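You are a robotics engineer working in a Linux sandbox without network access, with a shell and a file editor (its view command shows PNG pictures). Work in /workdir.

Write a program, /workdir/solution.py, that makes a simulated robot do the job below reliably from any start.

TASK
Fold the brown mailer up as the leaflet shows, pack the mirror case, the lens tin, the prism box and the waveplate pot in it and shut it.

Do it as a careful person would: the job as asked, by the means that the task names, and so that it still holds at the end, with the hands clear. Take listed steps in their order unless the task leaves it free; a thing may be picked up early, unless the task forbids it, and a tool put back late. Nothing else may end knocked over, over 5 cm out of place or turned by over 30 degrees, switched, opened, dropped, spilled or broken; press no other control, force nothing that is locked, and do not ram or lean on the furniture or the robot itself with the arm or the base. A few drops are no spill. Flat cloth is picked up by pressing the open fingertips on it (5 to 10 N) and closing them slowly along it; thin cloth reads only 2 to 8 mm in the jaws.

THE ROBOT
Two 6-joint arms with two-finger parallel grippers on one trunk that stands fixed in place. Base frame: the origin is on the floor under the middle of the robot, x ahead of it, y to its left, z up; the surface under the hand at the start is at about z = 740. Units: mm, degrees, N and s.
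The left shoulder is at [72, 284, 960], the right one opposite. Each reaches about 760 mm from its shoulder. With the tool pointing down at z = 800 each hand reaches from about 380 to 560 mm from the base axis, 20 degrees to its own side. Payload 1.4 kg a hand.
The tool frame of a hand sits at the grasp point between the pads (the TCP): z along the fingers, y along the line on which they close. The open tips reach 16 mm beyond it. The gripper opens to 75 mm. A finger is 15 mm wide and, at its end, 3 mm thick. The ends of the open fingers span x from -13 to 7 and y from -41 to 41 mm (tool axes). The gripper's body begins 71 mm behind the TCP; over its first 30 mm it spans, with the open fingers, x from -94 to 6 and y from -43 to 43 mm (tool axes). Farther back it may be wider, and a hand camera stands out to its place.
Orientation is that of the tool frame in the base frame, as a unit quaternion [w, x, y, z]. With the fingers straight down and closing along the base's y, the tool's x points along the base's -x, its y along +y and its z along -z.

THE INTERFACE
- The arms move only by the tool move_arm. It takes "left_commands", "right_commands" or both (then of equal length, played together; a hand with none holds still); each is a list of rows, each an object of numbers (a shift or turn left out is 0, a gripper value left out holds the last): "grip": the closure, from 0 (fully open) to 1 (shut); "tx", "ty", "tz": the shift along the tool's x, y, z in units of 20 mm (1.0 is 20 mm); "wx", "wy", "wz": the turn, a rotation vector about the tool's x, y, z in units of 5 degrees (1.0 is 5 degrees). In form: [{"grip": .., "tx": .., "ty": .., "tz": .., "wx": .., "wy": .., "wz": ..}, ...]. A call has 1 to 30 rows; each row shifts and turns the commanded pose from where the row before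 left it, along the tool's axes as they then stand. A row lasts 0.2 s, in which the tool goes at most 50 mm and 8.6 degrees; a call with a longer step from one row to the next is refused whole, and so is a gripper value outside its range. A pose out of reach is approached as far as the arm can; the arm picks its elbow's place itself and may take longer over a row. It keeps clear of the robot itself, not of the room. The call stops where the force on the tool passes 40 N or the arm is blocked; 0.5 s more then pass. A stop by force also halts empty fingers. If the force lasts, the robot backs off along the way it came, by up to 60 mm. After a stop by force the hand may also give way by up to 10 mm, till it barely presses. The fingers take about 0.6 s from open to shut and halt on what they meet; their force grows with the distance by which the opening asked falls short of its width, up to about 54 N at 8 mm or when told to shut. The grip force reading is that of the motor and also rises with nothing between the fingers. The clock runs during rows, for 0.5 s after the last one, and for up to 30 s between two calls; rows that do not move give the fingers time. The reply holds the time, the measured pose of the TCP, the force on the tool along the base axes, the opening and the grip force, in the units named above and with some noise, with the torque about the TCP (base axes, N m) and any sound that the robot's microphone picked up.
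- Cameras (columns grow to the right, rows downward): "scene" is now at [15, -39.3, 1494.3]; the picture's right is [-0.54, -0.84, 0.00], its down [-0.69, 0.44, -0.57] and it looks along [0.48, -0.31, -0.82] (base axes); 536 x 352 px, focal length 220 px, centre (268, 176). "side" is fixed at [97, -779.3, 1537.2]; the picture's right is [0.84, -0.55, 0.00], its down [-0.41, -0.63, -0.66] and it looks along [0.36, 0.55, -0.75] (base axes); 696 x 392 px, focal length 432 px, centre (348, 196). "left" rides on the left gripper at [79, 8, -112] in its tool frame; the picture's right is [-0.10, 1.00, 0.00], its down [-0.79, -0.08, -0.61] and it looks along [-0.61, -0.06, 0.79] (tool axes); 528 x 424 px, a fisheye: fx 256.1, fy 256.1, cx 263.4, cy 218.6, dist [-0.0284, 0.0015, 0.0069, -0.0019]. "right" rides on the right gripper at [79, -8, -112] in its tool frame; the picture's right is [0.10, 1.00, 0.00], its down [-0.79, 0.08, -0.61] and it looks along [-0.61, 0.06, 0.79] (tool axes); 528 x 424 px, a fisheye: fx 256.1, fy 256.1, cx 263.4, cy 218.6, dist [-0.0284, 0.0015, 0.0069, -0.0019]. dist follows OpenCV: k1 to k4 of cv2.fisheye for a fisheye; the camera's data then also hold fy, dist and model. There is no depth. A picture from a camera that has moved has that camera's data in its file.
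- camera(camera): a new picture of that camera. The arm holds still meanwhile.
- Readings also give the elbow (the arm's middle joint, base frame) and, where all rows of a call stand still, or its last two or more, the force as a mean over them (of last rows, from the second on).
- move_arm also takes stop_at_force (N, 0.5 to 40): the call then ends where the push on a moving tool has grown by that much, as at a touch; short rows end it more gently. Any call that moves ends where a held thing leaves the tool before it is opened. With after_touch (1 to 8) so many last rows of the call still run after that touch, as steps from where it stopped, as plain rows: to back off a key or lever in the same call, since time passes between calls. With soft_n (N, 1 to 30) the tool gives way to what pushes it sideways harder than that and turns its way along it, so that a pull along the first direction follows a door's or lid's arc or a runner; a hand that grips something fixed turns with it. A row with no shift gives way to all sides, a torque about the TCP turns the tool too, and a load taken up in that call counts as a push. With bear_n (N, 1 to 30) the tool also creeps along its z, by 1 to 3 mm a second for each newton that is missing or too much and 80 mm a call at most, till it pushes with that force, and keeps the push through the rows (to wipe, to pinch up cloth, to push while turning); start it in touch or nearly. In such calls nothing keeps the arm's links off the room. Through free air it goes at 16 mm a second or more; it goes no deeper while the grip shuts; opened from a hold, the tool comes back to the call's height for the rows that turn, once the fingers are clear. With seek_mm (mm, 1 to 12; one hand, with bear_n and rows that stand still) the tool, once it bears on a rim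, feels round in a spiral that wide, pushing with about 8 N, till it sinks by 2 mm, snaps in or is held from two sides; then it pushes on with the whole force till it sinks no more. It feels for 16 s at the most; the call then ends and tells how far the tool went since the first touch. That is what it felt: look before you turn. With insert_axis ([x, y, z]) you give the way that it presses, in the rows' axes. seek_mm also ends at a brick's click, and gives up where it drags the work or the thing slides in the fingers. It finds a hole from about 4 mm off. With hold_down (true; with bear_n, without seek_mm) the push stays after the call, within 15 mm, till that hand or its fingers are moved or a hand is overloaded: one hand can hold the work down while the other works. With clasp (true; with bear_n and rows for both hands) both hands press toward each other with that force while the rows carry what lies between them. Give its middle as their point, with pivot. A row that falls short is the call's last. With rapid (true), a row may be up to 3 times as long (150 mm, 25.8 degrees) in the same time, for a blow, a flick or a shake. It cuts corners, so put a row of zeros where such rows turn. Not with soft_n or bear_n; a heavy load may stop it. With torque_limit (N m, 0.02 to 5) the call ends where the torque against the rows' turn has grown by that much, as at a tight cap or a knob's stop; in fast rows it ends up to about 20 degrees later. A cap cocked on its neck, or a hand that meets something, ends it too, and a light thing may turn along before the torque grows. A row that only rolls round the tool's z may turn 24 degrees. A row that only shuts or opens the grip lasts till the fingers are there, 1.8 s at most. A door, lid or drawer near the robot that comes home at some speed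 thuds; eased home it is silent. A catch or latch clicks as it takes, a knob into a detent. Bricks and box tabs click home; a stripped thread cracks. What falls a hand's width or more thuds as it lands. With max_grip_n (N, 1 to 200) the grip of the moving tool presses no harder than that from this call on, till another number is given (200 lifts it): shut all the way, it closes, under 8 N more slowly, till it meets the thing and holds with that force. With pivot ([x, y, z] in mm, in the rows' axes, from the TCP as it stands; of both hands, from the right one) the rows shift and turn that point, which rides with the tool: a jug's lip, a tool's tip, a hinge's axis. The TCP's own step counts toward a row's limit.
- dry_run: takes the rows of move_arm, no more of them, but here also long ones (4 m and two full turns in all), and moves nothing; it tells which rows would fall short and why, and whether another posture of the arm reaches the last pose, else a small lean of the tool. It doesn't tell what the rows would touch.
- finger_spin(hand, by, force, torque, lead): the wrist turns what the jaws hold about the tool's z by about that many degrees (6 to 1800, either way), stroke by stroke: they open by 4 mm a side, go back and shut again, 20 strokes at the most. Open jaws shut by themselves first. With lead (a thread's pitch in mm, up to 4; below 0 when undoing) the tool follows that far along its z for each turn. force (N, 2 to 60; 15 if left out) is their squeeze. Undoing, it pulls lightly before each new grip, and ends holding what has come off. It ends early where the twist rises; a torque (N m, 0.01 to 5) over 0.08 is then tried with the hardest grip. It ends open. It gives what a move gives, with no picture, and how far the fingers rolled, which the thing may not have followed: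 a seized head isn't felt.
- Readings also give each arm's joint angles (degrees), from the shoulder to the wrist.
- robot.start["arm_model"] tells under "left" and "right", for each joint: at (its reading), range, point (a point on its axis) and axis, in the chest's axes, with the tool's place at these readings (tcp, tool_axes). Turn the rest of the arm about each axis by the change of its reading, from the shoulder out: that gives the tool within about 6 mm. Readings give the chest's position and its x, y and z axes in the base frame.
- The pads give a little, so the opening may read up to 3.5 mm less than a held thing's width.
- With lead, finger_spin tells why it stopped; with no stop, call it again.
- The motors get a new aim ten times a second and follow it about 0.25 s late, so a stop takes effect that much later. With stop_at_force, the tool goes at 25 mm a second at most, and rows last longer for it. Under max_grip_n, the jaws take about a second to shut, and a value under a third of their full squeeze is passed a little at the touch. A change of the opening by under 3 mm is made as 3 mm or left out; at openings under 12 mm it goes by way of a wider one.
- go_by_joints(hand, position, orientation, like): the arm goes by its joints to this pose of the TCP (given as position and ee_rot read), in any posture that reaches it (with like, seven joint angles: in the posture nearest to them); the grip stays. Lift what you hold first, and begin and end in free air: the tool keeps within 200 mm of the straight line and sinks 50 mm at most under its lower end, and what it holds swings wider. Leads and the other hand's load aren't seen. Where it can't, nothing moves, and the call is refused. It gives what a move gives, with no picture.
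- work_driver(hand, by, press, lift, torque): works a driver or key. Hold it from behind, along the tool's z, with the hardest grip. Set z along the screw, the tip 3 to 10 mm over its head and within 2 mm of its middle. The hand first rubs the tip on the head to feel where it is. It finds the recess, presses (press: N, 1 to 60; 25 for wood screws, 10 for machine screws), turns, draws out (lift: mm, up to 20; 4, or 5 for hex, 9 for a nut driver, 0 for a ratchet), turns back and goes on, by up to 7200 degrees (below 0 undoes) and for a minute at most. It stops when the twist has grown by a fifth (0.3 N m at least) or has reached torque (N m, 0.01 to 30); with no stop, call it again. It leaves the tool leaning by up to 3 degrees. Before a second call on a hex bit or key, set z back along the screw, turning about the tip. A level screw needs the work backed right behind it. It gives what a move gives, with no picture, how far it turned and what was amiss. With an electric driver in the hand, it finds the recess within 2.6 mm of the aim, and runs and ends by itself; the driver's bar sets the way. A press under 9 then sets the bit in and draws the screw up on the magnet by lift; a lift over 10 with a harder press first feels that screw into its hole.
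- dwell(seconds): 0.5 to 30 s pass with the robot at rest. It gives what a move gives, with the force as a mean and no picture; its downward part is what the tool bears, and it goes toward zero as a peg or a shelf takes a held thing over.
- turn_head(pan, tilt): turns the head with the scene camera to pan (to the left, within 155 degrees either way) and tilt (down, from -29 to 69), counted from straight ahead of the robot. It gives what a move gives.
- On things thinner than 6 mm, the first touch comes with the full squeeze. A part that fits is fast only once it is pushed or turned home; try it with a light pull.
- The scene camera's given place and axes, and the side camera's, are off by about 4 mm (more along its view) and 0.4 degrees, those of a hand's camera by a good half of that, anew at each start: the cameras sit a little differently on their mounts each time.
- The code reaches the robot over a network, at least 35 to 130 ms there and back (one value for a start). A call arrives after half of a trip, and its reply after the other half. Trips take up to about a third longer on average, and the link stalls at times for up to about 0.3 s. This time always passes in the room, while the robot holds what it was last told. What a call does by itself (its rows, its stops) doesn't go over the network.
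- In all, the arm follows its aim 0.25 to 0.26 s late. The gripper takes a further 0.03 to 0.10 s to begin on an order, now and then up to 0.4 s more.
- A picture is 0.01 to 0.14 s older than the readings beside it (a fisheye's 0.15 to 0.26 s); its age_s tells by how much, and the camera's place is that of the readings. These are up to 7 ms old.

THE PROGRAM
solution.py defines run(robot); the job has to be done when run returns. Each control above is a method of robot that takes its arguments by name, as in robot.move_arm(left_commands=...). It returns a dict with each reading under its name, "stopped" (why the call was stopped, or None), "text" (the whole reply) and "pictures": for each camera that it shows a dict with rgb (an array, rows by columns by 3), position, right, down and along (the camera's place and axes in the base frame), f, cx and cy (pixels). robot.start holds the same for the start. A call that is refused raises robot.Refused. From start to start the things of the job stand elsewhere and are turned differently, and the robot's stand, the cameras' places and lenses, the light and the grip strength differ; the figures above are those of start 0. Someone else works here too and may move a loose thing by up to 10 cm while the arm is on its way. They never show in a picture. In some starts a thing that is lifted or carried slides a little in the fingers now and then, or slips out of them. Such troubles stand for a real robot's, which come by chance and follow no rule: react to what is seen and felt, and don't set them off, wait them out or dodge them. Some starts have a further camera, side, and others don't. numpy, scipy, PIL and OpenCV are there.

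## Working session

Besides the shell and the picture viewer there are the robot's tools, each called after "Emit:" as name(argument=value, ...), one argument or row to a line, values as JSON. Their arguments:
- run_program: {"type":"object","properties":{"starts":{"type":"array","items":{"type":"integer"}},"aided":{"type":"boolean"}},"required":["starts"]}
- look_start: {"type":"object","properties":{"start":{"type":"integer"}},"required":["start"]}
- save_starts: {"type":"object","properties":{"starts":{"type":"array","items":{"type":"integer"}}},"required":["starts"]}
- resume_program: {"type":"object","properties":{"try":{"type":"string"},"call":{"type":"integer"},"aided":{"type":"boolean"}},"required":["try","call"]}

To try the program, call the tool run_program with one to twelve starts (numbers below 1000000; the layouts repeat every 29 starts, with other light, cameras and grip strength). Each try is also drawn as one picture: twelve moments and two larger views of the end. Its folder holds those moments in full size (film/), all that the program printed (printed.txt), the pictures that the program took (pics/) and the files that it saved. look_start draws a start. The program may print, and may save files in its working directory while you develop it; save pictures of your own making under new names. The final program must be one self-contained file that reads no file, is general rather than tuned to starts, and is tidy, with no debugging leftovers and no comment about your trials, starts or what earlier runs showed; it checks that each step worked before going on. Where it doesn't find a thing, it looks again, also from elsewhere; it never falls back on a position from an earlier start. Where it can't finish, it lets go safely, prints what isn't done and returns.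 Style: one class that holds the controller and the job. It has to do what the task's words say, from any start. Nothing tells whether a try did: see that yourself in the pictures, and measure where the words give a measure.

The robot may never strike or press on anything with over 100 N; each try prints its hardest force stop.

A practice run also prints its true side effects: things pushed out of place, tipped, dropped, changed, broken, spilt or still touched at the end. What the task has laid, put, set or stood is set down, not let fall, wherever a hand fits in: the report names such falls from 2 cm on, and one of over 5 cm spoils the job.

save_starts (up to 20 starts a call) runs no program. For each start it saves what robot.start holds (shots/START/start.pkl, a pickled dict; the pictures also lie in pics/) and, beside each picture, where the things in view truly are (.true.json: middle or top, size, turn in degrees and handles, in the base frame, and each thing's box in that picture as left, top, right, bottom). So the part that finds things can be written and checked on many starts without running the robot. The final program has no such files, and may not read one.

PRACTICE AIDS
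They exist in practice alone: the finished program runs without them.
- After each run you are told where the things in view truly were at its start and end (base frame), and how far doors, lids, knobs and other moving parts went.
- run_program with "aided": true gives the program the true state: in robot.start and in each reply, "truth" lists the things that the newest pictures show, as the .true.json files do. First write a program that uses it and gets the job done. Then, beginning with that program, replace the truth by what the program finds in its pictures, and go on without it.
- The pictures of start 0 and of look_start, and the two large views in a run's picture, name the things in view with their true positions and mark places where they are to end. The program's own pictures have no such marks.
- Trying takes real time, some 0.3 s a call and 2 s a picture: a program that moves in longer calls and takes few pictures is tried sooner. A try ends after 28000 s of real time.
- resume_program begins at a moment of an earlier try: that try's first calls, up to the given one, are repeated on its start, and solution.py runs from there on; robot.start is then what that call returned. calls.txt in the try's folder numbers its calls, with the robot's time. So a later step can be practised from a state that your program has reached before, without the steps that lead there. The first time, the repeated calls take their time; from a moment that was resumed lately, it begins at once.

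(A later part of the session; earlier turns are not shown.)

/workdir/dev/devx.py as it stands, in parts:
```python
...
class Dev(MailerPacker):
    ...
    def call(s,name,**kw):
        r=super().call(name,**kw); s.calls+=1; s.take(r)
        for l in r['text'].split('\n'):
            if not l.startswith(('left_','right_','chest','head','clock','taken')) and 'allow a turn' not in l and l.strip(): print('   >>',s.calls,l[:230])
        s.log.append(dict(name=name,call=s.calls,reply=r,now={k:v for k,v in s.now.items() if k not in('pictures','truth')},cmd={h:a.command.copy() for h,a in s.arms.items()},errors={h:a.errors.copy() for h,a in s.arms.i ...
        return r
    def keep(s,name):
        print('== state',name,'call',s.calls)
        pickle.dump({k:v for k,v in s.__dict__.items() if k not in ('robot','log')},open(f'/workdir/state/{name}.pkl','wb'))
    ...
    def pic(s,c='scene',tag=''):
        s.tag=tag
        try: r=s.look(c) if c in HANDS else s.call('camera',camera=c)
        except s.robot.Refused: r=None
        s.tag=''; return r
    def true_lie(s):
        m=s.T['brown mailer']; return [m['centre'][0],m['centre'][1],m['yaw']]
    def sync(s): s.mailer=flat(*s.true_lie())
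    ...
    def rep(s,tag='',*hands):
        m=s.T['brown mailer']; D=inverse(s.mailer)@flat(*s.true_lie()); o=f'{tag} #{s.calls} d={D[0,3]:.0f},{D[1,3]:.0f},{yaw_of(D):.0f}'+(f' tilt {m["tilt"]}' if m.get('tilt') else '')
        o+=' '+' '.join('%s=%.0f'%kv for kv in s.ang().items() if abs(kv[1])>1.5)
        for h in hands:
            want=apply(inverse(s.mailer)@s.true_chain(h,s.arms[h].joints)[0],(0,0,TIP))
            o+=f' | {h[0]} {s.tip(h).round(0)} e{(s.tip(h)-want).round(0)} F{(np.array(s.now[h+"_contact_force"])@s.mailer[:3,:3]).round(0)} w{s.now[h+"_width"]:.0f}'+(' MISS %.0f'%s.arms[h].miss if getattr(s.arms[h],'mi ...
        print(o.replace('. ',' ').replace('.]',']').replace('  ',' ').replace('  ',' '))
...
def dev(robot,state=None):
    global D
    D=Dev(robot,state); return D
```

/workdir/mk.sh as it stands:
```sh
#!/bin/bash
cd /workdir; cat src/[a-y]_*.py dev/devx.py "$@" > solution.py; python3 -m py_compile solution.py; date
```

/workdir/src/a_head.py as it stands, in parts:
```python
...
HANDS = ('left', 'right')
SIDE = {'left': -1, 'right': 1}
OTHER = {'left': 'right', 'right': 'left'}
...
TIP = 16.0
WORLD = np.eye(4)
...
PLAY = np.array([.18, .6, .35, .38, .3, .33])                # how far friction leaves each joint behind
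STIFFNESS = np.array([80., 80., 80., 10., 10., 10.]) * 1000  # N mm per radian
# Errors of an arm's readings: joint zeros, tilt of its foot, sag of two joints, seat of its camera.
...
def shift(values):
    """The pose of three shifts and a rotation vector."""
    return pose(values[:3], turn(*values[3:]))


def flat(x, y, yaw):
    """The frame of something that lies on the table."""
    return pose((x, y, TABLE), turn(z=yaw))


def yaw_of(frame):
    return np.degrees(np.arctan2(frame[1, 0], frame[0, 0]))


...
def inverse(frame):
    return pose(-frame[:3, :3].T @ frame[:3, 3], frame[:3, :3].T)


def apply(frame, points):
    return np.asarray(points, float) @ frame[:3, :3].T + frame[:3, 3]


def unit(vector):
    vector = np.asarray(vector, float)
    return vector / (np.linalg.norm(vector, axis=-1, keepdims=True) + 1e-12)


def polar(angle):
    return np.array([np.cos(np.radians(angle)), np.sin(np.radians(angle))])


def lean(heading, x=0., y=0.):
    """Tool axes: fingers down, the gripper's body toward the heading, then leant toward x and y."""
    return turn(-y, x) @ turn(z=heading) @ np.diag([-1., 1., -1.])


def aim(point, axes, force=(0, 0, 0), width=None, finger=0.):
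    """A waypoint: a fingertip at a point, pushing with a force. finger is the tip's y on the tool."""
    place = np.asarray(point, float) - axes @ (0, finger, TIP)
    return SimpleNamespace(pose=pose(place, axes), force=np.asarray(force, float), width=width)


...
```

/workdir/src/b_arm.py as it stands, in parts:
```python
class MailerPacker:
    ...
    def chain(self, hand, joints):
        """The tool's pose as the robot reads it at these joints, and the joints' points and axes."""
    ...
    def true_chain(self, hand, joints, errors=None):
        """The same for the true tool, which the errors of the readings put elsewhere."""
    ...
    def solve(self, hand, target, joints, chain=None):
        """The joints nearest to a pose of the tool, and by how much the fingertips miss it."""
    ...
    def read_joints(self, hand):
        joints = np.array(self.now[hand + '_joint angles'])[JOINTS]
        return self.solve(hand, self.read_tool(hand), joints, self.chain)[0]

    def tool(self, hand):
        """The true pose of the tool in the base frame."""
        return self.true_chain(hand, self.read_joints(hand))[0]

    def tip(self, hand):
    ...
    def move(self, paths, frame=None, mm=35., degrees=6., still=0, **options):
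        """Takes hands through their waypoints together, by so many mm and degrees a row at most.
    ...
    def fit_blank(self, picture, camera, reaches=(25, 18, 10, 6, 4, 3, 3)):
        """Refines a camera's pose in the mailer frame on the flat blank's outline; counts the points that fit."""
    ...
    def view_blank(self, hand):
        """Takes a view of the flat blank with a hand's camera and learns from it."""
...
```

```bash
cd /workdir; cat > src/c_fold.py <<'EOF'

    # ------------------------------------------------------------------ folding

    def hold(self, hand, point, axes, force=20.):
        """Pins the mailer to the table with shut fingertips."""
        self.move({hand: [aim((*point, 110), axes, width=0), aim((*point, 15), axes)]})
        self.move({hand: [aim((*point, 1), axes, (0, 0, -force))]}, mm=8)

    def rise(self, *hands, height=110.):
        """Takes the load off the fingertips and lifts them straight up."""
        tools = {hand: inverse(self.mailer) @ self.true_chain(hand, self.arms[hand].joints)[0] for hand in hands}
        tips = {hand: apply(tool, (0, 0, TIP)) for hand, tool in tools.items()}
        self.move({hand: [aim(tips[hand] + (0, 0, 3), tools[hand][:3, :3]),
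                          aim((*tips[hand][:2], max(height, tips[hand][2] + 3)), tools[hand][:3, :3])]
                   for hand in hands})

    def drag(self, goal):
        """Slides the flat blank to a place [x, y, yaw] with both hands."""
        start, end = self.mailer, flat(*goal)
        points = {hand: (SIDE[hand] * 90, 10, 2) for hand in HANDS}
        axes = {hand: lean(90, SIDE[hand] * 10, -10) for hand in HANDS}
        self.move({hand: [aim(np.add(points[hand], (0, 0, up)), axes[hand], width=0) for up in (100, 15)]
                   for hand in HANDS})
        self.move({hand: [aim(points[hand], axes[hand], (0, 0, -5))] for hand in HANDS}, mm=8)
        self.rep('down', *HANDS)
        paths = {}
        for hand in HANDS:
            a, b = apply(start, points[hand]), apply(end, points[hand])
            paths[hand] = [aim(b, start[:3, :3] @ axes[hand], (0, 0, -5) + 2 * unit(b - a))]
        self.move(paths, WORLD, mm=6)
        self.mailer = end
        self.rep('dragged', *HANDS)
        self.rise(*HANDS)
EOF
cat > dev/e7.py <<'EOF'
def lat(s,h):
    # force on the tip from the wrist's torques
    q=s.read_joints(h); T,P,A=s.chain(h,q); F=np.array(s.now[h+'_contact_force']); M=np.array(s.now[h+'_torque'])*1000
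    tau=np.cross(A,T[:3,3]-P)@F+A@M; J=np.cross(A,apply(T,(0,0,TIP))-P); w=1/(PLAY*STIFFNESS)
    return -np.linalg.lstsq(J*w[:,None],tau*w,rcond=None)[0]@s.mailer[:3,:3]
def job(robot):
    s=dev(robot,'c24'); s.pic()
    s.drag((350,0,-90)); print(lat(s,'left'),lat(s,'right')); s.pic(); s.rep('after')
    s.lies.append(s.true_lie()); s.sync()
    for h in HANDS:
        s.move({h:[aim((SIDE[h]*70,-10,80),lean(90,0,-5))],OTHER[h]:[aim((-SIDE[h]*330,-20,150),lean(90))]},still=3); print(s.view_blank(h))
    print(s.mailer[:3,3],yaw_of(s.mailer),s.true_lie())
    s.keep('w24')
    s.hold('left',(-20,35),lean(90,-10,-15),22); s.rep('hold','left')
    R=lean(90,10,-25)
    def lid(a,r,x,off=0): return np.r_[x,(66.4,1.5)+r*polar(a)+off*polar(a-90)]
    s.move({'right':[aim((170,205,90),R),aim((162,205,10),R)]}); s.move({'right':[aim((162,205,0),R,(0,0,-3))]},mm=8); s.rep('table','right'); print(lat(s,'right'))
    s.move({'right':[aim((153,205,0),R,(-4.5,0,-2))]},mm=3,still=2); s.rep('edge','right'); print(lat(s,'right'))
    for a in (3,8,15,25,35,45):
        f=min(1.9,.3+a*.14)
        s.move({'right':[aim(lid(a,139,153,1.5),R,np.r_[-3.5,f*polar(a+90)])]},mm=4); s.rep('lift %d'%a,'right'); print(lat(s,'right'))
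    s.pic('side'); s.pic('right')
EOF
./mk.sh dev/e7.py
```

```text
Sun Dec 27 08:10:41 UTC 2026
```

Emit:
resume_program(
  try="runs/013_start24",
  call=20,
  aided=true,
)

```text
start 24: the program ran to its end; ended at 74 s after 23 calls; force stops 0; side effects: none; picture: runs/014_start24/film.png
truly, at the start (base frame, mm): brown mailer middle [378.0, -29.0, 741.0], turned -79.0 degrees; mirror case middle [577.0, 299.0, 749.0], turned -42.0 degrees; brown mailer inside top [382.0, -28.0, 743.0], turned -79.0 degrees; lens tin middle [486.0, 336.0, 749.0], turned 67.0 degrees; prism box middle [292.0, -280.0, 749.0], turned 128.0 degrees; waveplate pot middle [483.0, -475.0, 749.0], turned -160.0 degrees; brown mailer left outer wall middle [351.0, 108.0, 741.0], turned to 0.0 degrees (shut 90.0, open 0.0); brown mailer left wall top middle [345.0, 143.0, 741.0], turned to 0.0 degrees (shut 90.0, open 0.0); brown mailer right front ear middle [308.0, -180.0, 741.0], turned to -0.0 degrees (shut 90.0, open 0.0); brown mailer left front ear middle [257.0, 85.0, 741.0], turned to -0.0 degrees (shut 90.0, open 0.0); brown mailer left inner wall middle [338.0, 176.0, 741.0], turned to 0.0 degrees (shut 90.0, open 0.0); brown mailer front wall middle [282.0, -48.0, 741.0], turned to 0.0 degrees (shut 90.0, open 0.0); brown mailer right outer wall middle [404.0, -167.0, 741.0], turned to 0.0 degrees (shut 90.0, open 0.0); brown mailer right wall top middle [411.0, -201.0, 741.0], turned to 0.0 degrees (shut 90.0, open 0.0); brown mailer left back ear middle [447.0, 122.0, 741.0], turned to 0.0 degrees (shut 90.0, open 0.0); brown mailer right inner wall middle [417.0, -235.0, 741.0], turned to 0.0 degrees (shut 90.0, open 0.0)
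truly, at the end (base frame, mm): brown mailer middle [354.0, 3.0, 742.0], turned -79.0 degrees; mirror case middle [577.0, 299.0, 749.0], turned -42.0 degrees; brown mailer inside top [358.0, 4.0, 743.0], turned -79.0 degrees; lens tin middle [486.0, 336.0, 749.0], turned 67.0 degrees; prism box middle [292.0, -280.0, 749.0], turned 128.0 degrees; waveplate pot middle [483.0, -475.0, 749.0], turned -160.0 degrees; brown mailer right back ear middle [475.0, -110.0, 742.0], turned to 0.0 degrees (shut 90.0, open 0.0); brown mailer right lid wing middle [570.0, -77.0, 742.0], turned to 0.1 degrees (shut 90.0, open 0.0); brown mailer back wall middle [450.0, 22.0, 742.0], turned to -0.0 degrees (shut 90.0, open 0.0); brown mailer left outer wall middle [327.0, 140.0, 742.0], turned to 0.0 degrees (shut 90.0, open 0.0); brown mailer left back ear middle [423.0, 154.0, 742.0], turned to 0.0 degrees (shut 90.0, open 0.0); brown mailer right outer wall middle [381.0, -134.0, 742.0], turned to 0.0 degrees (shut 90.0, open 0.0); brown mailer right wall top middle [388.0, -168.0, 742.0], turned to -0.0 degrees (shut 90.0, open 0.0); brown mailer front wall middle [258.0, -16.0, 742.0], turned to 0.1 degrees (shut 90.0, open 0.0); brown mailer right inner wall middle [395.0, -202.0, 742.0], turned to -0.0 degrees (shut 90.0, open 0.0); brown mailer lid middle [545.0, 41.0, 741.0], turned to 0.0 degrees (shut 90.0, open 0.0)
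truly, parts that move: brown mailer left outer wall turns from 90 (shut) to 0 (open) degrees: 0 at the start, 0 to 0 on the way, 0 at the end; brown mailer left wall top turns from 90 (shut) to 0 (open) degrees: 0 at the start, 0 to 0 on the way, 0 at the end; brown mailer right front ear turns from 90 (shut) to 0 (open) degrees: -0 at the start, -0 to -0 on the way, 0 at the end; brown mailer left front ear turns from 90 (shut) to 0 (open) degrees: -0 at the start, -0 to -0 on the way, 0 at the end; brown mailer left inner wall turns from 90 (shut) to 0 (open) degrees: 0 at the start, 0 to 0 on the way, -0 at the end; brown mailer front wall turns from 90 (shut) to 0 (open) degrees: 0 at the start, 0 to 0.1 on the way, 0.1 at the end; brown mailer right outer wall turns from 90 (shut) to 0 (open) degrees: 0 at the start, 0 to 0 on the way, 0 at the end; brown mailer right wall top turns from 90 (shut) to 0 (open) degrees: 0 at the start, 0 to 0 on the way, -0 at the end
down #23 d=0,2,0 | l [-94 6 2] e[-4 -4 -0] F[-3 -0 11] w0 | r [91 2 2] e[ 1 -8 -0] F[ 2 -2 8] w0
dragged #24 d=11,13,7 | l [-90 8 3] e[ 0 -2 1] F[2 2 4] w0 | r [94 18 3] e[4 8 1] F[2 3 9] w0
[ 0.3 -0.6  1.7] [-0.   0.1  0.9]
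after #26 d=11,13,7 
True
True
[362.7 -11.1 740. ] -83.58620988311311 [363.0, -11.0, -83.0]
== state w24 call 30
   >> 31 left hand out of reach, approached as far as the arm can: row 9 (row 9: the arm would meet the other arm; short by 28.0 mm and 2.0 degrees)
   >> 32 left hand out of reach, approached as far as the arm can: row 1 (row 1: the arm would meet the other arm; short by 16.0 mm and 1.0 degrees)
hold #32 d=-0,0,1 | l [-46 33 113] e[0 0 0] F[-1 -1 0] w0
table #34 d=-0,0,1 | r [162 201 0] e[-0 -4 0] F[ 1 -1 6] w0
[-0.7  1.8 -5.6]
edge #35 d=-15,-7,5 | r [127 198 1] e[-26 -7 1] F[ 1 -2 3] w0
[-1.   2.2 -2.7]
lift 3 #36 d=-15,-7,5 | r [128 203 7] e[-25 -3 -1] F[ 0 -1 -1] w0
[-0.4  0.5  1.1]
lift 8 #37 d=-15,-7,5 | r [126 208 28] e[-27 4 9] F[-1 2 -1] w0
[ 0.5 -2.1  1.1]
lift 15 #38 d=-15,-7,5 | r [127 201 41] e[-26 0 5] F[ 1 1 -1] w0
[-0.9 -0.9  0.8]
lift 25 #39 d=-15,-7,5 | r [128 190 63] e[-25 -3 4] F[-0 1 0] w0
[ 0.5 -1.2 -0. ]
lift 35 #40 d=-15,-7,5 | r [128 178 85] e[-25 -3 5] F[-1 2 -0] w0
[ 0.5 -2.1  0.4]
lift 45 #41 d=-15,-7,5 | r [129 159 99] e[-24 -7 0] F[-0 1 -0] w0
[ 0.4 -1.4  0.4]
```

```bash
cd /workdir; cat > dev/e8.py <<'EOF'
def job(robot):
    s=dev(robot,'w24'); s.pic(); h='right'
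    for N,w,lx,ly in ((5,0,0,0),(12,0,0,0),(25,0,0,0),(12,75,0,0),(12,0,35,0),(12,0,0,30),(12,0,0,-25)):
        s.sync(); R=lean(90,lx,ly)
        s.move({h:[aim((0,0,40),R,width=w),aim((0,0,12),R)]},still=2); s.move({h:[aim((0,0,2),R,(0,0,-N))]},mm=8); s.rep(f'N{N} w{w} {lx} {ly}',h)
        for x,y in ((-70,0),(0,0)):
            s.move({h:[aim((x,y,2),R,(0,0,-N))]},mm=8); s.rep('   ',h)
        s.rise(h,height=30)
EOF
./mk.sh dev/e8.py
```

```text
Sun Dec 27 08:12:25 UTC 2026
```

Emit:
resume_program(
  try="runs/014_start24",
  call=10,
  aided=true,
)

```text
start 24: the program ran to its end; ended at 83 s after 36 calls; force stops 0; side effects: none; picture: runs/015_start24/film.png
truly, at the start (base frame, mm): brown mailer middle [378.0, -29.0, 741.0], turned -79.0 degrees; mirror case middle [577.0, 299.0, 749.0], turned -42.0 degrees; brown mailer inside top [382.0, -28.0, 743.0], turned -79.0 degrees; lens tin middle [486.0, 336.0, 749.0], turned 67.0 degrees; prism box middle [292.0, -280.0, 749.0], turned 128.0 degrees; waveplate pot middle [483.0, -475.0, 749.0], turned -160.0 degrees; brown mailer left outer wall middle [351.0, 108.0, 741.0], turned to 0.0 degrees (shut 90.0, open 0.0); brown mailer left wall top middle [345.0, 143.0, 741.0], turned to 0.0 degrees (shut 90.0, open 0.0); brown mailer right front ear middle [308.0, -180.0, 741.0], turned to -0.0 degrees (shut 90.0, open 0.0); brown mailer left front ear middle [257.0, 85.0, 741.0], turned to -0.0 degrees (shut 90.0, open 0.0); brown mailer left inner wall middle [338.0, 176.0, 741.0], turned to 0.0 degrees (shut 90.0, open 0.0); brown mailer front wall middle [282.0, -48.0, 741.0], turned to 0.0 degrees (shut 90.0, open 0.0); brown mailer right outer wall middle [404.0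, -167.0, 741.0], turned to 0.0 degrees (shut 90.0, open 0.0); brown mailer right wall top middle [411.0, -201.0, 741.0], turned to 0.0 degrees (shut 90.0, open 0.0); brown mailer left back ear middle [447.0, 122.0, 741.0], turned to 0.0 degrees (shut 90.0, open 0.0); brown mailer right inner wall middle [417.0, -235.0, 741.0], turned to 0.0 degrees (shut 90.0, open 0.0)
truly, at the end (base frame, mm): brown mailer middle [367.0, -13.0, 741.0], turned -80.0 degrees; mirror case middle [577.0, 299.0, 749.0], turned -42.0 degrees; brown mailer inside top [371.0, -13.0, 743.0], turned -80.0 degrees; lens tin middle [486.0, 336.0, 749.0], turned 67.0 degrees; prism box middle [292.0, -280.0, 749.0], turned 128.0 degrees; waveplate pot middle [483.0, -475.0, 749.0], turned -160.0 degrees; brown mailer right outer wall middle [391.0, -151.0, 742.0], turned to 0.0 degrees (shut 90.0, open 0.0); brown mailer front wall middle [271.0, -30.0, 742.0], turned to 0.1 degrees (shut 90.0, open 0.0); brown mailer back wall middle [464.0, 3.0, 741.0], turned to -0.0 degrees (shut 90.0, open 0.0); brown mailer right front ear middle [294.0, -162.0, 742.0], turned to 0.0 degrees (shut 90.0, open 0.0); brown mailer right wall top middle [396.0, -186.0, 742.0], turned to -0.0 degrees (shut 90.0, open 0.0); brown mailer right back ear middle [485.0, -130.0, 742.0], turned to 0.1 degrees (shut 90.0, open 0.0); brown mailer right inner wall middle [402.0, -219.0, 742.0], turned to -0.0 degrees (shut 90.0, open 0.0); brown mailer left outer wall middle [344.0, 125.0, 742.0], turned to 0.0 degrees (shut 90.0, open 0.0); brown mailer left front ear middle [249.0, 103.0, 742.0], turned to 0.0 degrees (shut 90.0, open 0.0); brown mailer left back ear middle [440.0, 136.0, 742.0], turned to 0.1 degrees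 (shut 90.0, open 0.0)
truly, parts that move: brown mailer left outer wall turns from 90 (shut) to 0 (open) degrees: 0 at the start, 0 to 0 on the way, 0 at the end; brown mailer left wall top turns from 90 (shut) to 0 (open) degrees: 0 at the start, 0 to 0 on the way, 0 at the end; brown mailer right front ear turns from 90 (shut) to 0 (open) degrees: -0 at the start, -0 to -0 on the way, 0 at the end; brown mailer left front ear turns from 90 (shut) to 0 (open) degrees: -0 at the start, -0 to -0 on the way, 0 at the end; brown mailer left inner wall turns from 90 (shut) to 0 (open) degrees: 0 at the start, 0 to 0 on the way, 0 at the end; brown mailer front wall turns from 90 (shut) to 0 (open) degrees: 0 at the start, 0 to 0.1 on the way, 0.1 at the end; brown mailer right outer wall turns from 90 (shut) to 0 (open) degrees: 0 at the start, 0 to 0.1 on the way, 0 at the end; brown mailer right wall top turns from 90 (shut) to 0 (open) degrees: 0 at the start, 0 to 0 on the way, -0 at the end
N5 w0 0 0 #33 d=0,0,-0 | r [17 -0 37] e[17 -0 35] F[0 2 0] w0
 #34 d=0,0,-0 | r [-41 -31 51] e[ 29 -31 49] F[-1 2 -0] w0
 #35 d=0,0,-0 | r [17 3 43] e[17 3 41] F[ 0 -2 0] w0
N12 w0 0 0 #38 d=0,0,-0 | r [20 -1 17] e[20 -1 15] F[-0 0 0] w0
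 #39 d=0,0,-0 | r [-37 -35 27] e[ 33 -35 25] F[-1 2 -0] w0
 #40 d=0,0,-0 | r [21 -1 22] e[21 -1 20] F[ 0 -1 -0] w0
N25 w0 0 0 #43 d=0,0,-0 | r [25 -6 1] e[25 -6 -1] F[ 2 -1 10] w0
 #44 d=-31,-14,-2 | r [-21 -25 2] e[ 49 -25 -0] F[3 0 3] w0
 #45 d=-15,-6,-1 | r [ 7 -11 1] e[ 7 -11 -1] F[-2 -3 4] w0
N12 w75 0 0 #48 d=0,0,-0 | r [25 -7 19] e[25 -7 17] F[ 1 -2 2] w75
 #49 d=0,0,-0 | r [-31 -39 29] e[ 39 -39 27] F[-1 2 -0] w75
 #50 d=0,0,-0 | r [24 -6 25] e[24 -6 23] F[-0 -2 0] w75
N12 w0 35 0 #53 d=0,0,-0 | r [39 -5 7] e[39 -5 5] F[ 1 -1 1] w0
 #54 d=-1,-1,-0 | r [-17 -37 15] e[ 53 -37 13] F[-1 1 0] w0
 #55 d=-1,-1,-0 | r [40 -6 12] e[40 -6 10] F[ 0 -1 0] w0
N12 w0 0 30 #58 d=0,0,-0 | r [-5 18 12] e[ 0 9 17] F[ 2 -5 1] w0 MISS 17
 #59 d=0,0,-0 | r [-34 -26 37] e[ 27 -13 28] F[-1 1 -1] w0 MISS 22
 #60 d=0,0,-0 | r [-6 18 9] e[-1 9 15] F[ 2 -5 2] w0 MISS 17
N12 w0 0 -25 #63 d=0,0,-0 | r [ 49 -26 6] e[ 49 -26 4] F[-0 -1 3] w0
 #64 d=-2,-1,-0 | r [ -7 -57 17] e[ 63 -57 15] F[-1 1 -2] w0
 #65 d=-2,-1,-0 | r [ 50 -28 11] e[ 50 -28 9] F[ 0 -2 0] w0
```

```bash
cd /workdir; head -40 runs/014_start24/calls.txt | tr '\n' ';'
```

```text
1 2.7 s move_arm;2 2.8 s camera;3 5.9 s move_arm;4 6.1 s camera;5 10.1 s move_arm;6 10.2 s camera;7 13.7 s move_arm;8 13.8 s camera;9 16.3 s move_arm;10 16.4 s camera;11 19.6 s move_arm;12 23.0 s move_arm;13 23.1 s camera;14 27.4 s move_arm;15 27.5 s camera;16 31.3 s move_arm;17 31.4 s camera;18 34.1 s move_arm;19 34.3 s camera;20 37.9 s move_arm;21 38.1 s camera;22 41.8 s move_arm;23 42.8 s move_arm;24 45.3 s move_arm;25 46.7 s move_arm;26 46.9 s camera;27 49.8 s move_arm;28 49.9 s camera;29 53.5 s move_arm;30 53.6 s camera;31 56.7 s move_arm;32 57.6 s move_arm;33 60.2 s move_arm;34 61.3 s move_arm;35 63.0 s move_arm;36 64.0 s move_arm;37 65.5 s move_arm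;38 67.2 s move_arm;39 69.2 s move_arm;40 71.3 s move_arm;
```

Emit:
resume_program(
  try="runs/014_start24",
  call=30,
  aided=true,
)

```text
start 24: the program ran to its end; ended at 118 s after 36 calls; force stops 1, the hardest at 40 N; side effects: none; picture: runs/016_start24/film.png
truly, at the start (base frame, mm): brown mailer middle [378.0, -29.0, 741.0], turned -79.0 degrees; mirror case middle [577.0, 299.0, 749.0], turned -42.0 degrees; brown mailer inside top [382.0, -28.0, 743.0], turned -79.0 degrees; lens tin middle [486.0, 336.0, 749.0], turned 67.0 degrees; prism box middle [292.0, -280.0, 749.0], turned 128.0 degrees; waveplate pot middle [483.0, -475.0, 749.0], turned -160.0 degrees; brown mailer left outer wall middle [351.0, 108.0, 741.0], turned to 0.0 degrees (shut 90.0, open 0.0); brown mailer left wall top middle [345.0, 143.0, 741.0], turned to 0.0 degrees (shut 90.0, open 0.0); brown mailer right front ear middle [308.0, -180.0, 741.0], turned to -0.0 degrees (shut 90.0, open 0.0); brown mailer left front ear middle [257.0, 85.0, 741.0], turned to -0.0 degrees (shut 90.0, open 0.0); brown mailer left inner wall middle [338.0, 176.0, 741.0], turned to 0.0 degrees (shut 90.0, open 0.0); brown mailer front wall middle [282.0, -48.0, 741.0], turned to 0.0 degrees (shut 90.0, open 0.0); brown mailer right outer wall middle [404.0, -167.0, 741.0], turned to 0.0 degrees (shut 90.0, open 0.0); brown mailer right wall top middle [411.0, -201.0, 741.0], turned to 0.0 degrees (shut 90.0, open 0.0); brown mailer left back ear middle [447.0, 122.0, 741.0], turned to 0.0 degrees (shut 90.0, open 0.0); brown mailer right inner wall middle [417.0, -235.0, 741.0], turned to 0.0 degrees (shut 90.0, open 0.0)
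truly, at the end (base frame, mm): brown mailer middle [376.0, 65.0, 741.0], turned -83.0 degrees; mirror case middle [577.0, 299.0, 749.0], turned -42.0 degrees; brown mailer inside top [380.0, 66.0, 743.0], turned -83.0 degrees; lens tin middle [486.0, 336.0, 749.0], turned 67.0 degrees; prism box middle [292.0, -280.0, 749.0], turned 128.0 degrees; waveplate pot middle [483.0, -475.0, 749.0], turned -160.0 degrees; brown mailer front wall middle [279.0, 54.0, 742.0], turned to 0.3 degrees (shut 90.0, open 0.0); brown mailer back wall middle [473.0, 77.0, 741.0], turned to -0.0 degrees (shut 90.0, open 0.0); brown mailer right outer wall middle [392.0, -74.0, 742.0], turned to 0.5 degrees (shut 90.0, open 0.0); brown mailer left outer wall middle [360.0, 204.0, 742.0], turned to 0.2 degrees (shut 90.0, open 0.0); brown mailer right front ear middle [295.0, -80.0, 742.0], turned to 0.0 degrees (shut 90.0, open 0.0); brown mailer left front ear middle [264.0, 188.0, 742.0], turned to 0.2 degrees (shut 90.0, open 0.0); brown mailer right back ear middle [487.0, -58.0, 742.0], turned to 0.0 degrees (shut 90.0, open 0.0); brown mailer right wall top middle [396.0, -108.0, 742.0], turned to -0.0 degrees (shut 90.0, open 0.0); brown mailer left inner wall middle [352.0, 273.0, 742.0], turned to 0.0 degrees (shut 90.0, open 0.0); brown mailer left back ear middle [457.0, 210.0, 742.0], turned to 0.2 degrees (shut 90.0, open 0.0)
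truly, parts that move: brown mailer left outer wall turns from 90 (shut) to 0 (open) degrees: 0 at the start, 0 to 0.5 on the way, 0.2 at the end; brown mailer left wall top turns from 90 (shut) to 0 (open) degrees: 0 at the start, 0 to 0 on the way, 0 at the end; brown mailer right front ear turns from 90 (shut) to 0 (open) degrees: -0 at the start, -0 to -0 on the way, 0 at the end; brown mailer left front ear turns from 90 (shut) to 0 (open) degrees: -0 at the start, -0 to 0.2 on the way, 0.2 at the end; brown mailer left inner wall turns from 90 (shut) to 0 (open) degrees: 0 at the start, 0 to 0 on the way, 0 at the end; brown mailer front wall turns from 90 (shut) to 0 (open) degrees: 0 at the start, 0 to 0.3 on the way, 0.3 at the end; brown mailer right outer wall turns from 90 (shut) to 0 (open) degrees: 0 at the start, 0 to 0.6 on the way, 0.5 at the end; brown mailer right wall top turns from 90 (shut) to 0 (open) degrees: 0 at the start, 0 to 0 on the way, -0 at the end
N5 w0 0 0 #33 d=0,0,0 | r [ 1 -4 1] e[ 1 -4 -1] F[ 0 -3 8] w0
 #34 d=-36,-1,-2 | r [-49 -4 1] e[21 -4 -1] F[ 4 -3 4] w0
 #35 d=-18,1,-1 | r [-15 2 2] e[-15 2 -0] F[-3 -0 6] w0
N12 w0 0 0 #38 d=0,0,-0 | r [ 2 -2 -1] e[ 2 -2 -3] F[-0 2 14] w0
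 #39 d=-13,-2,-0 | r [-17 -5 -1] e[53 -5 -3] F[ 7 -0 14] w0
 #40 d=-13,-2,-0 | r [-12 -2 0] e[-12 -2 -2] F[-3 1 10] w0
N25 w0 0 0 #43 d=0,0,-0 | r [ 4 -5 -5] e[ 4 -5 -7] F[-1 2 26] w0
 #44 d=0,0,-0 | r [-1 -5 -4] e[69 -5 -6] F[ 6 2 25] w0
 #45 d=0,0,-0 | r [ 5 -2 -3] e[ 5 -2 -5] F[-2 2 22] w0
N12 w75 0 0 #48 d=0,0,-0 | r [ 2 -2 -1] e[ 2 -2 -3] F[ 2 -1 13] w75
 #49 d=-24,1,-1 | r [-29 -3 4] e[41 -3 2] F[ 6 -0 14] w74
 #50 d=-19,1,-1 | r [-17 1 2] e[-17 1 -0] F[-5 2 10] w75
N12 w0 35 0 #53 d=0,0,-0 | r [ 5 -3 -1] e[ 5 -3 -3] F[-0 -0 14] w0
 #54 d=-41,9,-0 | r [-41 2 -2] e[29 2 -4] F[14 4 30] w0
 #55 d=-19,6,1 | r [-10 2 -0] e[-10 2 -2] F[-4 1 9] w0
N12 w0 0 30 #58 d=-17,19,-0 | r [-19 28 5] e[-28 39 -3] F[ 11 -14 22] w0 MISS 20
   >> 59 stops so far: 1, the hardest at 40 N
   >> 59 stopped in row 2 (right hand): the force on the tool passed its limit at 40 N (the readings are from after the stop); the commanded pose is now the measured one
 #59 d=-19,20,-0 | r [-19 20 -4] e[0 0 0] F[-2 3 -1] w0 MISS 55
   >> 60 stops so far: 1, the hardest at 40 N
 #60 d=-13,17,1 | r [-11 22 0] e[-12 25 -1] F[-4 3 9] w0 MISS 14
   >> 61 stops so far: 1, the hardest at 40 N
   >> 62 stops so far: 1, the hardest at 40 N
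   >> 63 stops so far: 1, the hardest at 40 N
N12 w0 0 -25 #63 d=1,-0,0 | r [ 4 -2 2] e[ 4 -2 0] F[-1 0 14] w0
   >> 64 stops so far: 1, the hardest at 40 N
 #64 d=1,-0,0 | r [-2 -4 1] e[68 -4 -1] F[ 8 0 16] w0
   >> 65 stops so far: 1, the hardest at 40 N
 #65 d=1,-0,0 | r [ 4 -2 3] e[ 4 -2 1] F[-2 1 11] w0
   >> 66 stops so far: 1, the hardest at 40 N
```

```bash
cd /workdir; python3 - <<'EOF'
import re
p='/workdir/src/a_head.py'; t=open(p).read()
t=t.replace("STIFFNESS = np.array([80., 80., 80., 10., 10., 10.]) * 1000  # N mm per radian","STIFFNESS = np.array([72., 72., 72., 9., 9., 9.]) * 1000     # N mm per radian\nFLEX = .11                                                   # what the links add to the motors' give")
open(p,'w').write(t)
p='/workdir/src/b_arm.py'; t=open(p).read()
t=t.replace("""        return self.true_chain(hand, self.read_joints(hand))[0]
""","""        joints = self.read_joints(hand)
        strain = self.solve(hand, self.arms[hand].command, joints, self.chain)[0] - joints
        return self.true_chain(hand, joints - FLEX * strain)[0]
""")
open(p,'w').write(t)
EOF
sed -i "s/and 'allow a turn' not in l/and 'allow a turn' not in l and 'stops so far' not in l/" dev/devx.py
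cat > dev/e9.py <<'EOF'
def lid(a,r,x,off=0): return np.r_[x,(66.4,1.5)+r*polar(a)+off*polar(a-90)]
def job(robot):
    s=dev(robot,'w24'); s.pic()
    s.move({'right':[aim((230,0,130),lean(90))]})
    s.hold('left',(-20,35),lean(90,-10,-15),20); s.rep('hold','left')
    R=lean(90,10,-25)
    s.move({'right':[aim((170,205,90),R),aim((158,205,10),R)]}); s.move({'right':[aim((156,205,0),R,(0,0,-2))]},mm=8); s.rep('table','right')
    s.move({'right':[aim((153,205,0),R,(-4.5,0,-2))]},mm=3,still=2); s.rep('edge','right')
    for a in (3,8,15,25,35,45):
        f=min(1.9,.3+a*.14)
        s.move({'right':[aim(lid(a,139,153,1.5),R,np.r_[-3.5,f*polar(a+90)])]},mm=4); s.rep('lift %d'%a,'right')
    s.pic('side'); s.pic('right')
EOF
./mk.sh dev/e9.py
```

```text
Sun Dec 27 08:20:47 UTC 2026
```

Emit:
resume_program(
  try="runs/014_start24",
  call=30,
  aided=true,
)

```text
start 24: the program ran to its end; ended at 76 s after 15 calls; force stops 0; side effects: wj mailer is still touched; picture: runs/017_start24/film.png
truly, at the start (base frame, mm): brown mailer middle [378.0, -29.0, 741.0], turned -79.0 degrees; mirror case middle [577.0, 299.0, 749.0], turned -42.0 degrees; brown mailer inside top [382.0, -28.0, 743.0], turned -79.0 degrees; lens tin middle [486.0, 336.0, 749.0], turned 67.0 degrees; prism box middle [292.0, -280.0, 749.0], turned 128.0 degrees; waveplate pot middle [483.0, -475.0, 749.0], turned -160.0 degrees; brown mailer left outer wall middle [351.0, 108.0, 741.0], turned to 0.0 degrees (shut 90.0, open 0.0); brown mailer left wall top middle [345.0, 143.0, 741.0], turned to 0.0 degrees (shut 90.0, open 0.0); brown mailer right front ear middle [308.0, -180.0, 741.0], turned to -0.0 degrees (shut 90.0, open 0.0); brown mailer left front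 ear middle [257.0, 85.0, 741.0], turned to -0.0 degrees (shut 90.0, open 0.0); brown mailer left inner wall middle [338.0, 176.0, 741.0], turned to 0.0 degrees (shut 90.0, open 0.0); brown mailer front wall middle [282.0, -48.0, 741.0], turned to 0.0 degrees (shut 90.0, open 0.0); brown mailer right outer wall middle [404.0, -167.0, 741.0], turned to 0.0 degrees (shut 90.0, open 0.0); brown mailer right wall top middle [411.0, -201.0, 741.0], turned to 0.0 degrees (shut 90.0, open 0.0); brown mailer left back ear middle [447.0, 122.0, 741.0], turned to 0.0 degrees (shut 90.0, open 0.0); brown mailer right inner wall middle [417.0, -235.0, 741.0], turned to 0.0 degrees (shut 90.0, open 0.0)
truly, at the end (base frame, mm): brown mailer middle [363.0, -11.0, 741.0], turned -83.0 degrees; mirror case middle [577.0, 299.0, 749.0], turned -42.0 degrees; brown mailer inside top [367.0, -11.0, 743.0], turned -83.0 degrees; lens tin middle [486.0, 336.0, 749.0], turned 67.0 degrees; prism box middle [292.0, -280.0, 749.0], turned 128.0 degrees; brown mailer back wall middle [460.0, 1.0, 741.0], turned to 0.0 degrees (shut 90.0, open 0.0); brown mailer left outer wall middle [346.0, 128.0, 742.0], turned to 0.1 degrees (shut 90.0, open 0.0); brown mailer right lid wing middle [572.0, -108.0, 742.0], turned to -0.0 degrees (shut 90.0, open 0.0); brown mailer front wall middle [266.0, -23.0, 742.0], turned to 0.1 degrees (shut 90.0, open 0.0); brown mailer right back ear middle [475.0, -134.0, 742.0], turned to 0.0 degrees (shut 90.0, open 0.0); brown mailer left back ear middle [443.0, 134.0, 742.0], turned to 0.0 degrees (shut 90.0, open 0.0); brown mailer left wall top middle [342.0, 163.0, 742.0], turned to -0.0 degrees (shut 90.0, open 0.0); brown mailer left front ear middle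 [251.0, 111.0, 742.0], turned to 0.0 degrees (shut 90.0, open 0.0); brown mailer right outer wall middle [379.0, -150.0, 741.0], turned to 0.0 degrees (shut 90.0, open 0.0); brown mailer lid middle [556.0, 12.0, 742.0], turned to -0.0 degrees (shut 90.0, open 0.0); brown mailer left inner wall middle [338.0, 197.0, 742.0], turned to -0.0 degrees (shut 90.0, open 0.0)
truly, parts that move: brown mailer left outer wall turns from 90 (shut) to 0 (open) degrees: 0 at the start, 0 to 0.1 on the way, 0.1 at the end; brown mailer left wall top turns from 90 (shut) to 0 (open) degrees: 0 at the start, 0 to 0 on the way, -0 at the end; brown mailer right front ear turns from 90 (shut) to 0 (open) degrees: -0 at the start, -0 to -0 on the way, 0 at the end; brown mailer left front ear turns from 90 (shut) to 0 (open) degrees: -0 at the start, -0 to -0 on the way, 0 at the end; brown mailer left inner wall turns from 90 (shut) to 0 (open) degrees: 0 at the start, 0 to 0 on the way, -0 at the end; brown mailer front wall turns from 90 (shut) to 0 (open) degrees: 0 at the start, 0 to 0.1 on the way, 0.1 at the end; brown mailer right outer wall turns from 90 (shut) to 0 (open) degrees: 0 at the start, 0 to 0 on the way, 0 at the end; brown mailer right wall top turns from 90 (shut) to 0 (open) degrees: 0 at the start, 0 to 0 on the way, -0 at the end
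hold #34 d=-0,0,1 | l [-25 28 7] e[-5 -7 6] F[-2 -0 25] w0
table #36 d=-0,0,1 | r [158 203 5] e[ 2 -2 5] F[ 0 -0 5] w0
edge #37 d=-0,0,1 | r [136 203 5] e[-17 -2 5] F[ 1 -2 1] w0
lift 3 #38 d=-0,0,1 | r [123 201 8] e[-30 -4 0] F[-0 -0 -0] w0
lift 8 #39 d=-0,0,1 | r [123 205 23] e[-30 1 4] F[ 1 -2 -0] w0
lift 15 #40 d=-0,0,1 | r [122 202 44] e[-31 1 8] F[ 1 2 -1] w0
lift 25 #41 d=-0,0,1 | r [123 193 66] e[-30 0 7] F[-1 2 -0] w0
lift 35 #42 d=-0,0,1 | r [125 179 84] e[-28 -2 4] F[0 2 0] w0
lift 45 #43 d=-0,0,1 | r [127 160 100] e[-26 -6 2] F[0 2 0] w0
```

```bash
cd /workdir; ls runs/017_start24/film runs/017_start24/pics | tr '\n' ' '; cat runs/010_start7/solution.py | tail -22; cat runs/010_start7/printed.txt | cut -c1-170
```

```text
runs/017_start24/film: 00_53s.png 01_53s.png 02_54s.png 03_54s.png 04_60s.png 05_60s.png 06_66s.png 07_66s.png 08_71s.png 09_71s.png 10_76s.png 11_76s.png  runs/017_start24/pics: 042_right.json 042_right.png 043_scene.json 043_scene.png 059_side.json 059_side.png 060_right.json 060_right.png     return T
def on(ang,n,x,y,z=1.5): return (panel_poses(ang)[n]@[x,y,z,1])[:3]
def angles(d):
    T={t['name']:t for t in d.log[-1][1].get('truth',[])}
    return {v:T['brown mailer '+k]['now'] for k,v in SHORT.items() if 'brown mailer '+k in T}
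def run(robot):
    d = Ctl(robot,'/workdir/state/s7a.pkl')
    d.mv(left=[at([-60,0,-25],mt(-30,0,-10))],quiet=True)
    def P(x,z,roll=10): return at([x,0,z],mt(0,0,roll))
    def rep(t):
        a=angles(d); print(t,'tip',d.tip('right')[[0,2]],'edge',on(a,'RI',238.8,0)[[0,2]],a['RO'],a['RT'],a['RI'],'F',(np.array(d.r['right_contact_force'])@d.M[:3,:3])[[0,2]],'t',d.r['clock'])
    def go(*w,mm=6): d.mv(right=[P(*v) for v in w],mm=mm,quiet=True); rep('go')
    def rest(n=1):
        for i in range(n): d.note(robot.dwell(seconds=3)); rep('rest')
    go((256,10),(256,-3),(222,-3))
    go((220,3),(214,20),(208,30,15),mm=4)
    go((200,40,22),(190,45,25))
    go((180,45,25)); go((172,45,25))
    d.pic('side'); d.pic('right')
    go((215,45,25)); rest(2); go((250,45,25)); rest(1)
    d.pic('side'); d.keep('s7b')
    d.save()
go tip [242.8  -0.7] edge [238.8   1.5] 0.0 -0.0 0.0 F [5.8 4.9] t 43.9
go tip [238.   26.4] edge [234.8  27.3] 3.1 8.7 8.4 F [6.  1.3] t 46.5
go tip [226.7  39.5] edge [225.5  41. ] -0.0 15.2 23.1 F [9.1 3.8] t 47.9
go tip [219.1  42.5] edge [222.5  44.3] -0.1 14.2 28.6 F [11.7  5.9] t 48.8
go tip [212.3  45.2] edge [219.4  47.1] -0.1 11.0 36.0 F [12.7  9.1] t 49.8
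go tip [219.4  42.3] edge [236.6  17.9] -0.0 1.5 14.0 F [-1.4  0.5] t 52.0
rest tip [218.7  42.5] edge [236.6  17.9] -0.0 1.5 14.0 F [-1.1  0.1] t 55.6
rest tip [218.7  42.5] edge [236.6  17.9] -0.0 1.5 14.0 F [-1.2 -0.5] t 59.1
go tip [249.9  43.6] edge [236.6  17.9] -0.0 1.5 14.0 F [-1.2  0.5] t 60.9
rest tip [250.1  43.5] edge [236.6  17.9] -0.0 1.5 14.0 F [-1.9  0.2] t 64.5
== state s7b call 48
```

```bash
cd /workdir; cat > dev/e9.py <<'EOF'
def lid(a,r,x,off=0): return np.r_[x,(66.4,1.5)+r*polar(a)+off*polar(a-90)]
def seen(s,h):
    p,C=s.pic(h,'flat'); C,n=s.fit_blank(p,inverse(s.mailer)@C,(10,6,4,3,3))
    print('      seen tip',apply(C@inverse(p['mount']@shift(s.arms[h].errors[10:])),(0,0,TIP)),n)
def job(robot):
    s=dev(robot,'w24'); s.pic()
    s.move({'right':[aim((230,0,130),lean(90))]})
    s.hold('left',(-20,35),lean(90,-10,-15),20); s.rep('hold','left'); seen(s,'left'); s.keep('h24')
    R=lean(90,10,-25)
    s.move({'right':[aim((170,205,90),R),aim((162,205,14),R)]},still=2); s.rep('hover','right'); seen(s,'right')
    s.move({'right':[aim((161,205,2),R,(0,0,-5))]},mm=8,still=2); s.rep('table','right'); seen(s,'right')
    s.move({'right':[aim((153,205,2),R,(-7,0,-5))]},mm=3,still=2); s.rep('edge','right'); seen(s,'right')
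    s.move({'right':[aim((153,205,3),R,(-4,0,0))]},mm=3,still=2); s.rep('ease','right'); seen(s,'right')
    for a in (3,8,15,25,35,45):
        f=min(1.9,.3+a*.14)
        s.move({'right':[aim(lid(a,139,153,1.5)+(0,0,3),R,np.r_[-3.5,f*polar(a+90)])]},mm=4); s.rep('lift %d'%a,'right')
    s.pic('side'); s.pic('right')
EOF
./mk.sh dev/e9.py
```

```text
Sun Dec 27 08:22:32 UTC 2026
```

Emit:
resume_program(
  try="runs/014_start24",
  call=30,
  aided=true,
)

```text
start 24: the program ran to its end; ended at 79 s after 21 calls; force stops 1, the hardest at 40 N; side effects: none; picture: runs/018_start24/film.png
truly, at the start (base frame, mm): brown mailer middle [378.0, -29.0, 741.0], turned -79.0 degrees; mirror case middle [577.0, 299.0, 749.0], turned -42.0 degrees; brown mailer inside top [382.0, -28.0, 743.0], turned -79.0 degrees; lens tin middle [486.0, 336.0, 749.0], turned 67.0 degrees; prism box middle [292.0, -280.0, 749.0], turned 128.0 degrees; waveplate pot middle [483.0, -475.0, 749.0], turned -160.0 degrees; brown mailer left outer wall middle [351.0, 108.0, 741.0], turned to 0.0 degrees (shut 90.0, open 0.0); brown mailer left wall top middle [345.0, 143.0, 741.0], turned to 0.0 degrees (shut 90.0, open 0.0); brown mailer right front ear middle [308.0, -180.0, 741.0], turned to -0.0 degrees (shut 90.0, open 0.0); brown mailer left front ear middle [257.0, 85.0, 741.0], turned to -0.0 degrees (shut 90.0, open 0.0); brown mailer left inner wall middle [338.0, 176.0, 741.0], turned to 0.0 degrees (shut 90.0, open 0.0); brown mailer front wall middle [282.0, -48.0, 741.0], turned to 0.0 degrees (shut 90.0, open 0.0); brown mailer right outer wall middle [404.0, -167.0, 741.0], turned to 0.0 degrees (shut 90.0, open 0.0); brown mailer right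 wall top middle [411.0, -201.0, 741.0], turned to 0.0 degrees (shut 90.0, open 0.0); brown mailer left back ear middle [447.0, 122.0, 741.0], turned to 0.0 degrees (shut 90.0, open 0.0); brown mailer right inner wall middle [417.0, -235.0, 741.0], turned to 0.0 degrees (shut 90.0, open 0.0)
truly, at the end (base frame, mm): brown mailer middle [357.0, 4.0, 742.0], turned -79.0 degrees; mirror case middle [577.0, 299.0, 749.0], turned -42.0 degrees; brown mailer inside top [361.0, 5.0, 743.0], turned -79.0 degrees; lens tin middle [486.0, 336.0, 749.0], turned 67.0 degrees; prism box middle [292.0, -280.0, 749.0], turned 128.0 degrees; waveplate pot middle [483.0, -475.0, 749.0], turned -160.0 degrees; brown mailer back wall middle [453.0, 24.0, 742.0], turned to -0.0 degrees (shut 90.0, open 0.0); brown mailer right back ear middle [478.0, -109.0, 742.0], turned to 0.0 degrees (shut 90.0, open 0.0); brown mailer right lid wing middle [573.0, -75.0, 742.0], turned to 0.0 degrees (shut 90.0, open 0.0); brown mailer front wall middle [261.0, -15.0, 742.0], turned to 0.1 degrees (shut 90.0, open 0.0); brown mailer left outer wall middle [329.0, 141.0, 742.0], turned to 0.0 degrees (shut 90.0, open 0.0); brown mailer left back ear middle [425.0, 155.0, 742.0], turned to 0.0 degrees (shut 90.0, open 0.0); brown mailer right outer wall middle [384.0, -133.0, 742.0], turned to 0.0 degrees (shut 90.0, open 0.0); brown mailer lid middle [547.0, 43.0, 741.0], turned to 0.0 degrees (shut 90.0, open 0.0); brown mailer left wall top middle [322.0, 175.0, 742.0], turned to 0.0 degrees (shut 90.0, open 0.0); brown mailer left front ear middle [235.0, 117.0, 742.0], turned to 0.0 degrees (shut 90.0, open 0.0)
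truly, parts that move: brown mailer left outer wall turns from 90 (shut) to 0 (open) degrees: 0 at the start, 0 to 0 on the way, 0 at the end; brown mailer left wall top turns from 90 (shut) to 0 (open) degrees: 0 at the start, 0 to 0 on the way, 0 at the end; brown mailer right front ear turns from 90 (shut) to 0 (open) degrees: -0 at the start, -0 to -0 on the way, 0 at the end; brown mailer left front ear turns from 90 (shut) to 0 (open) degrees: -0 at the start, -0 to -0 on the way, 0 at the end; brown mailer left inner wall turns from 90 (shut) to 0 (open) degrees: 0 at the start, 0 to 0 on the way, -0 at the end; brown mailer front wall turns from 90 (shut) to 0 (open) degrees: 0 at the start, 0 to 0.1 on the way, 0.1 at the end; brown mailer right outer wall turns from 90 (shut) to 0 (open) degrees: 0 at the start, 0 to 0 on the way, 0 at the end; brown mailer right wall top turns from 90 (shut) to 0 (open) degrees: 0 at the start, 0 to 0 on the way, -0 at the end
   >> 34 stopped in row 3 (left hand): the force on the tool passed its limit at 40 N (the readings are from after the stop); the commanded pose is now the measured one
hold #34 d=-0,0,1 | l [-24 29 6] e[0 0 0] F[-1 1 1] w0
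      seen tip [-23.2  29.1   6.2] 157
== state h24 call 35
hover #36 d=-0,0,1 | r [164 202 13] e[ 2 -3 -1] F[ 0 -0 0] w0
      seen tip [159.1 204.7  16.2] 122
table #38 d=-0,0,1 | r [165 199 3] e[ 4 -6 1] F[ 0 0 10] w0
      seen tip [159.7 199.4   5.8] 116
edge #40 d=-10,-5,3 | r [142 196 3] e[-11 -9 1] F[ 5 -2 7] w0
      seen tip [154.4 196.5   5.8] 117
ease #42 d=-16,-4,5 | r [127 198 4] e[-26 -7 1] F[0 0 0] w0
      seen tip [154.5 192.8   7.9] 119
lift 3 #44 d=-16,-4,5 | r [126 200 9] e[-27 -5 -1] F[-1 -1 -2] w0
lift 8 #45 d=-16,-4,5 | r [125 202 25] e[-28 -2 3] F[-0 -0 -2] w0
lift 15 #46 d=-16,-4,5 | r [124 200 44] e[-29 -1 5] F[ 0 2 -0] w0
lift 25 #47 d=-16,-4,5 | r [124 190 66] e[-29 -3 4] F[0 1 0] w0
lift 35 #48 d=-16,-4,5 | r [126 175 84] e[-27 -6 1] F[-1 3 -1] w0
lift 45 #49 d=-16,-4,5 | r [126 156 101] e[-27 -9 -1] F[ 1 0 -0] w0
```

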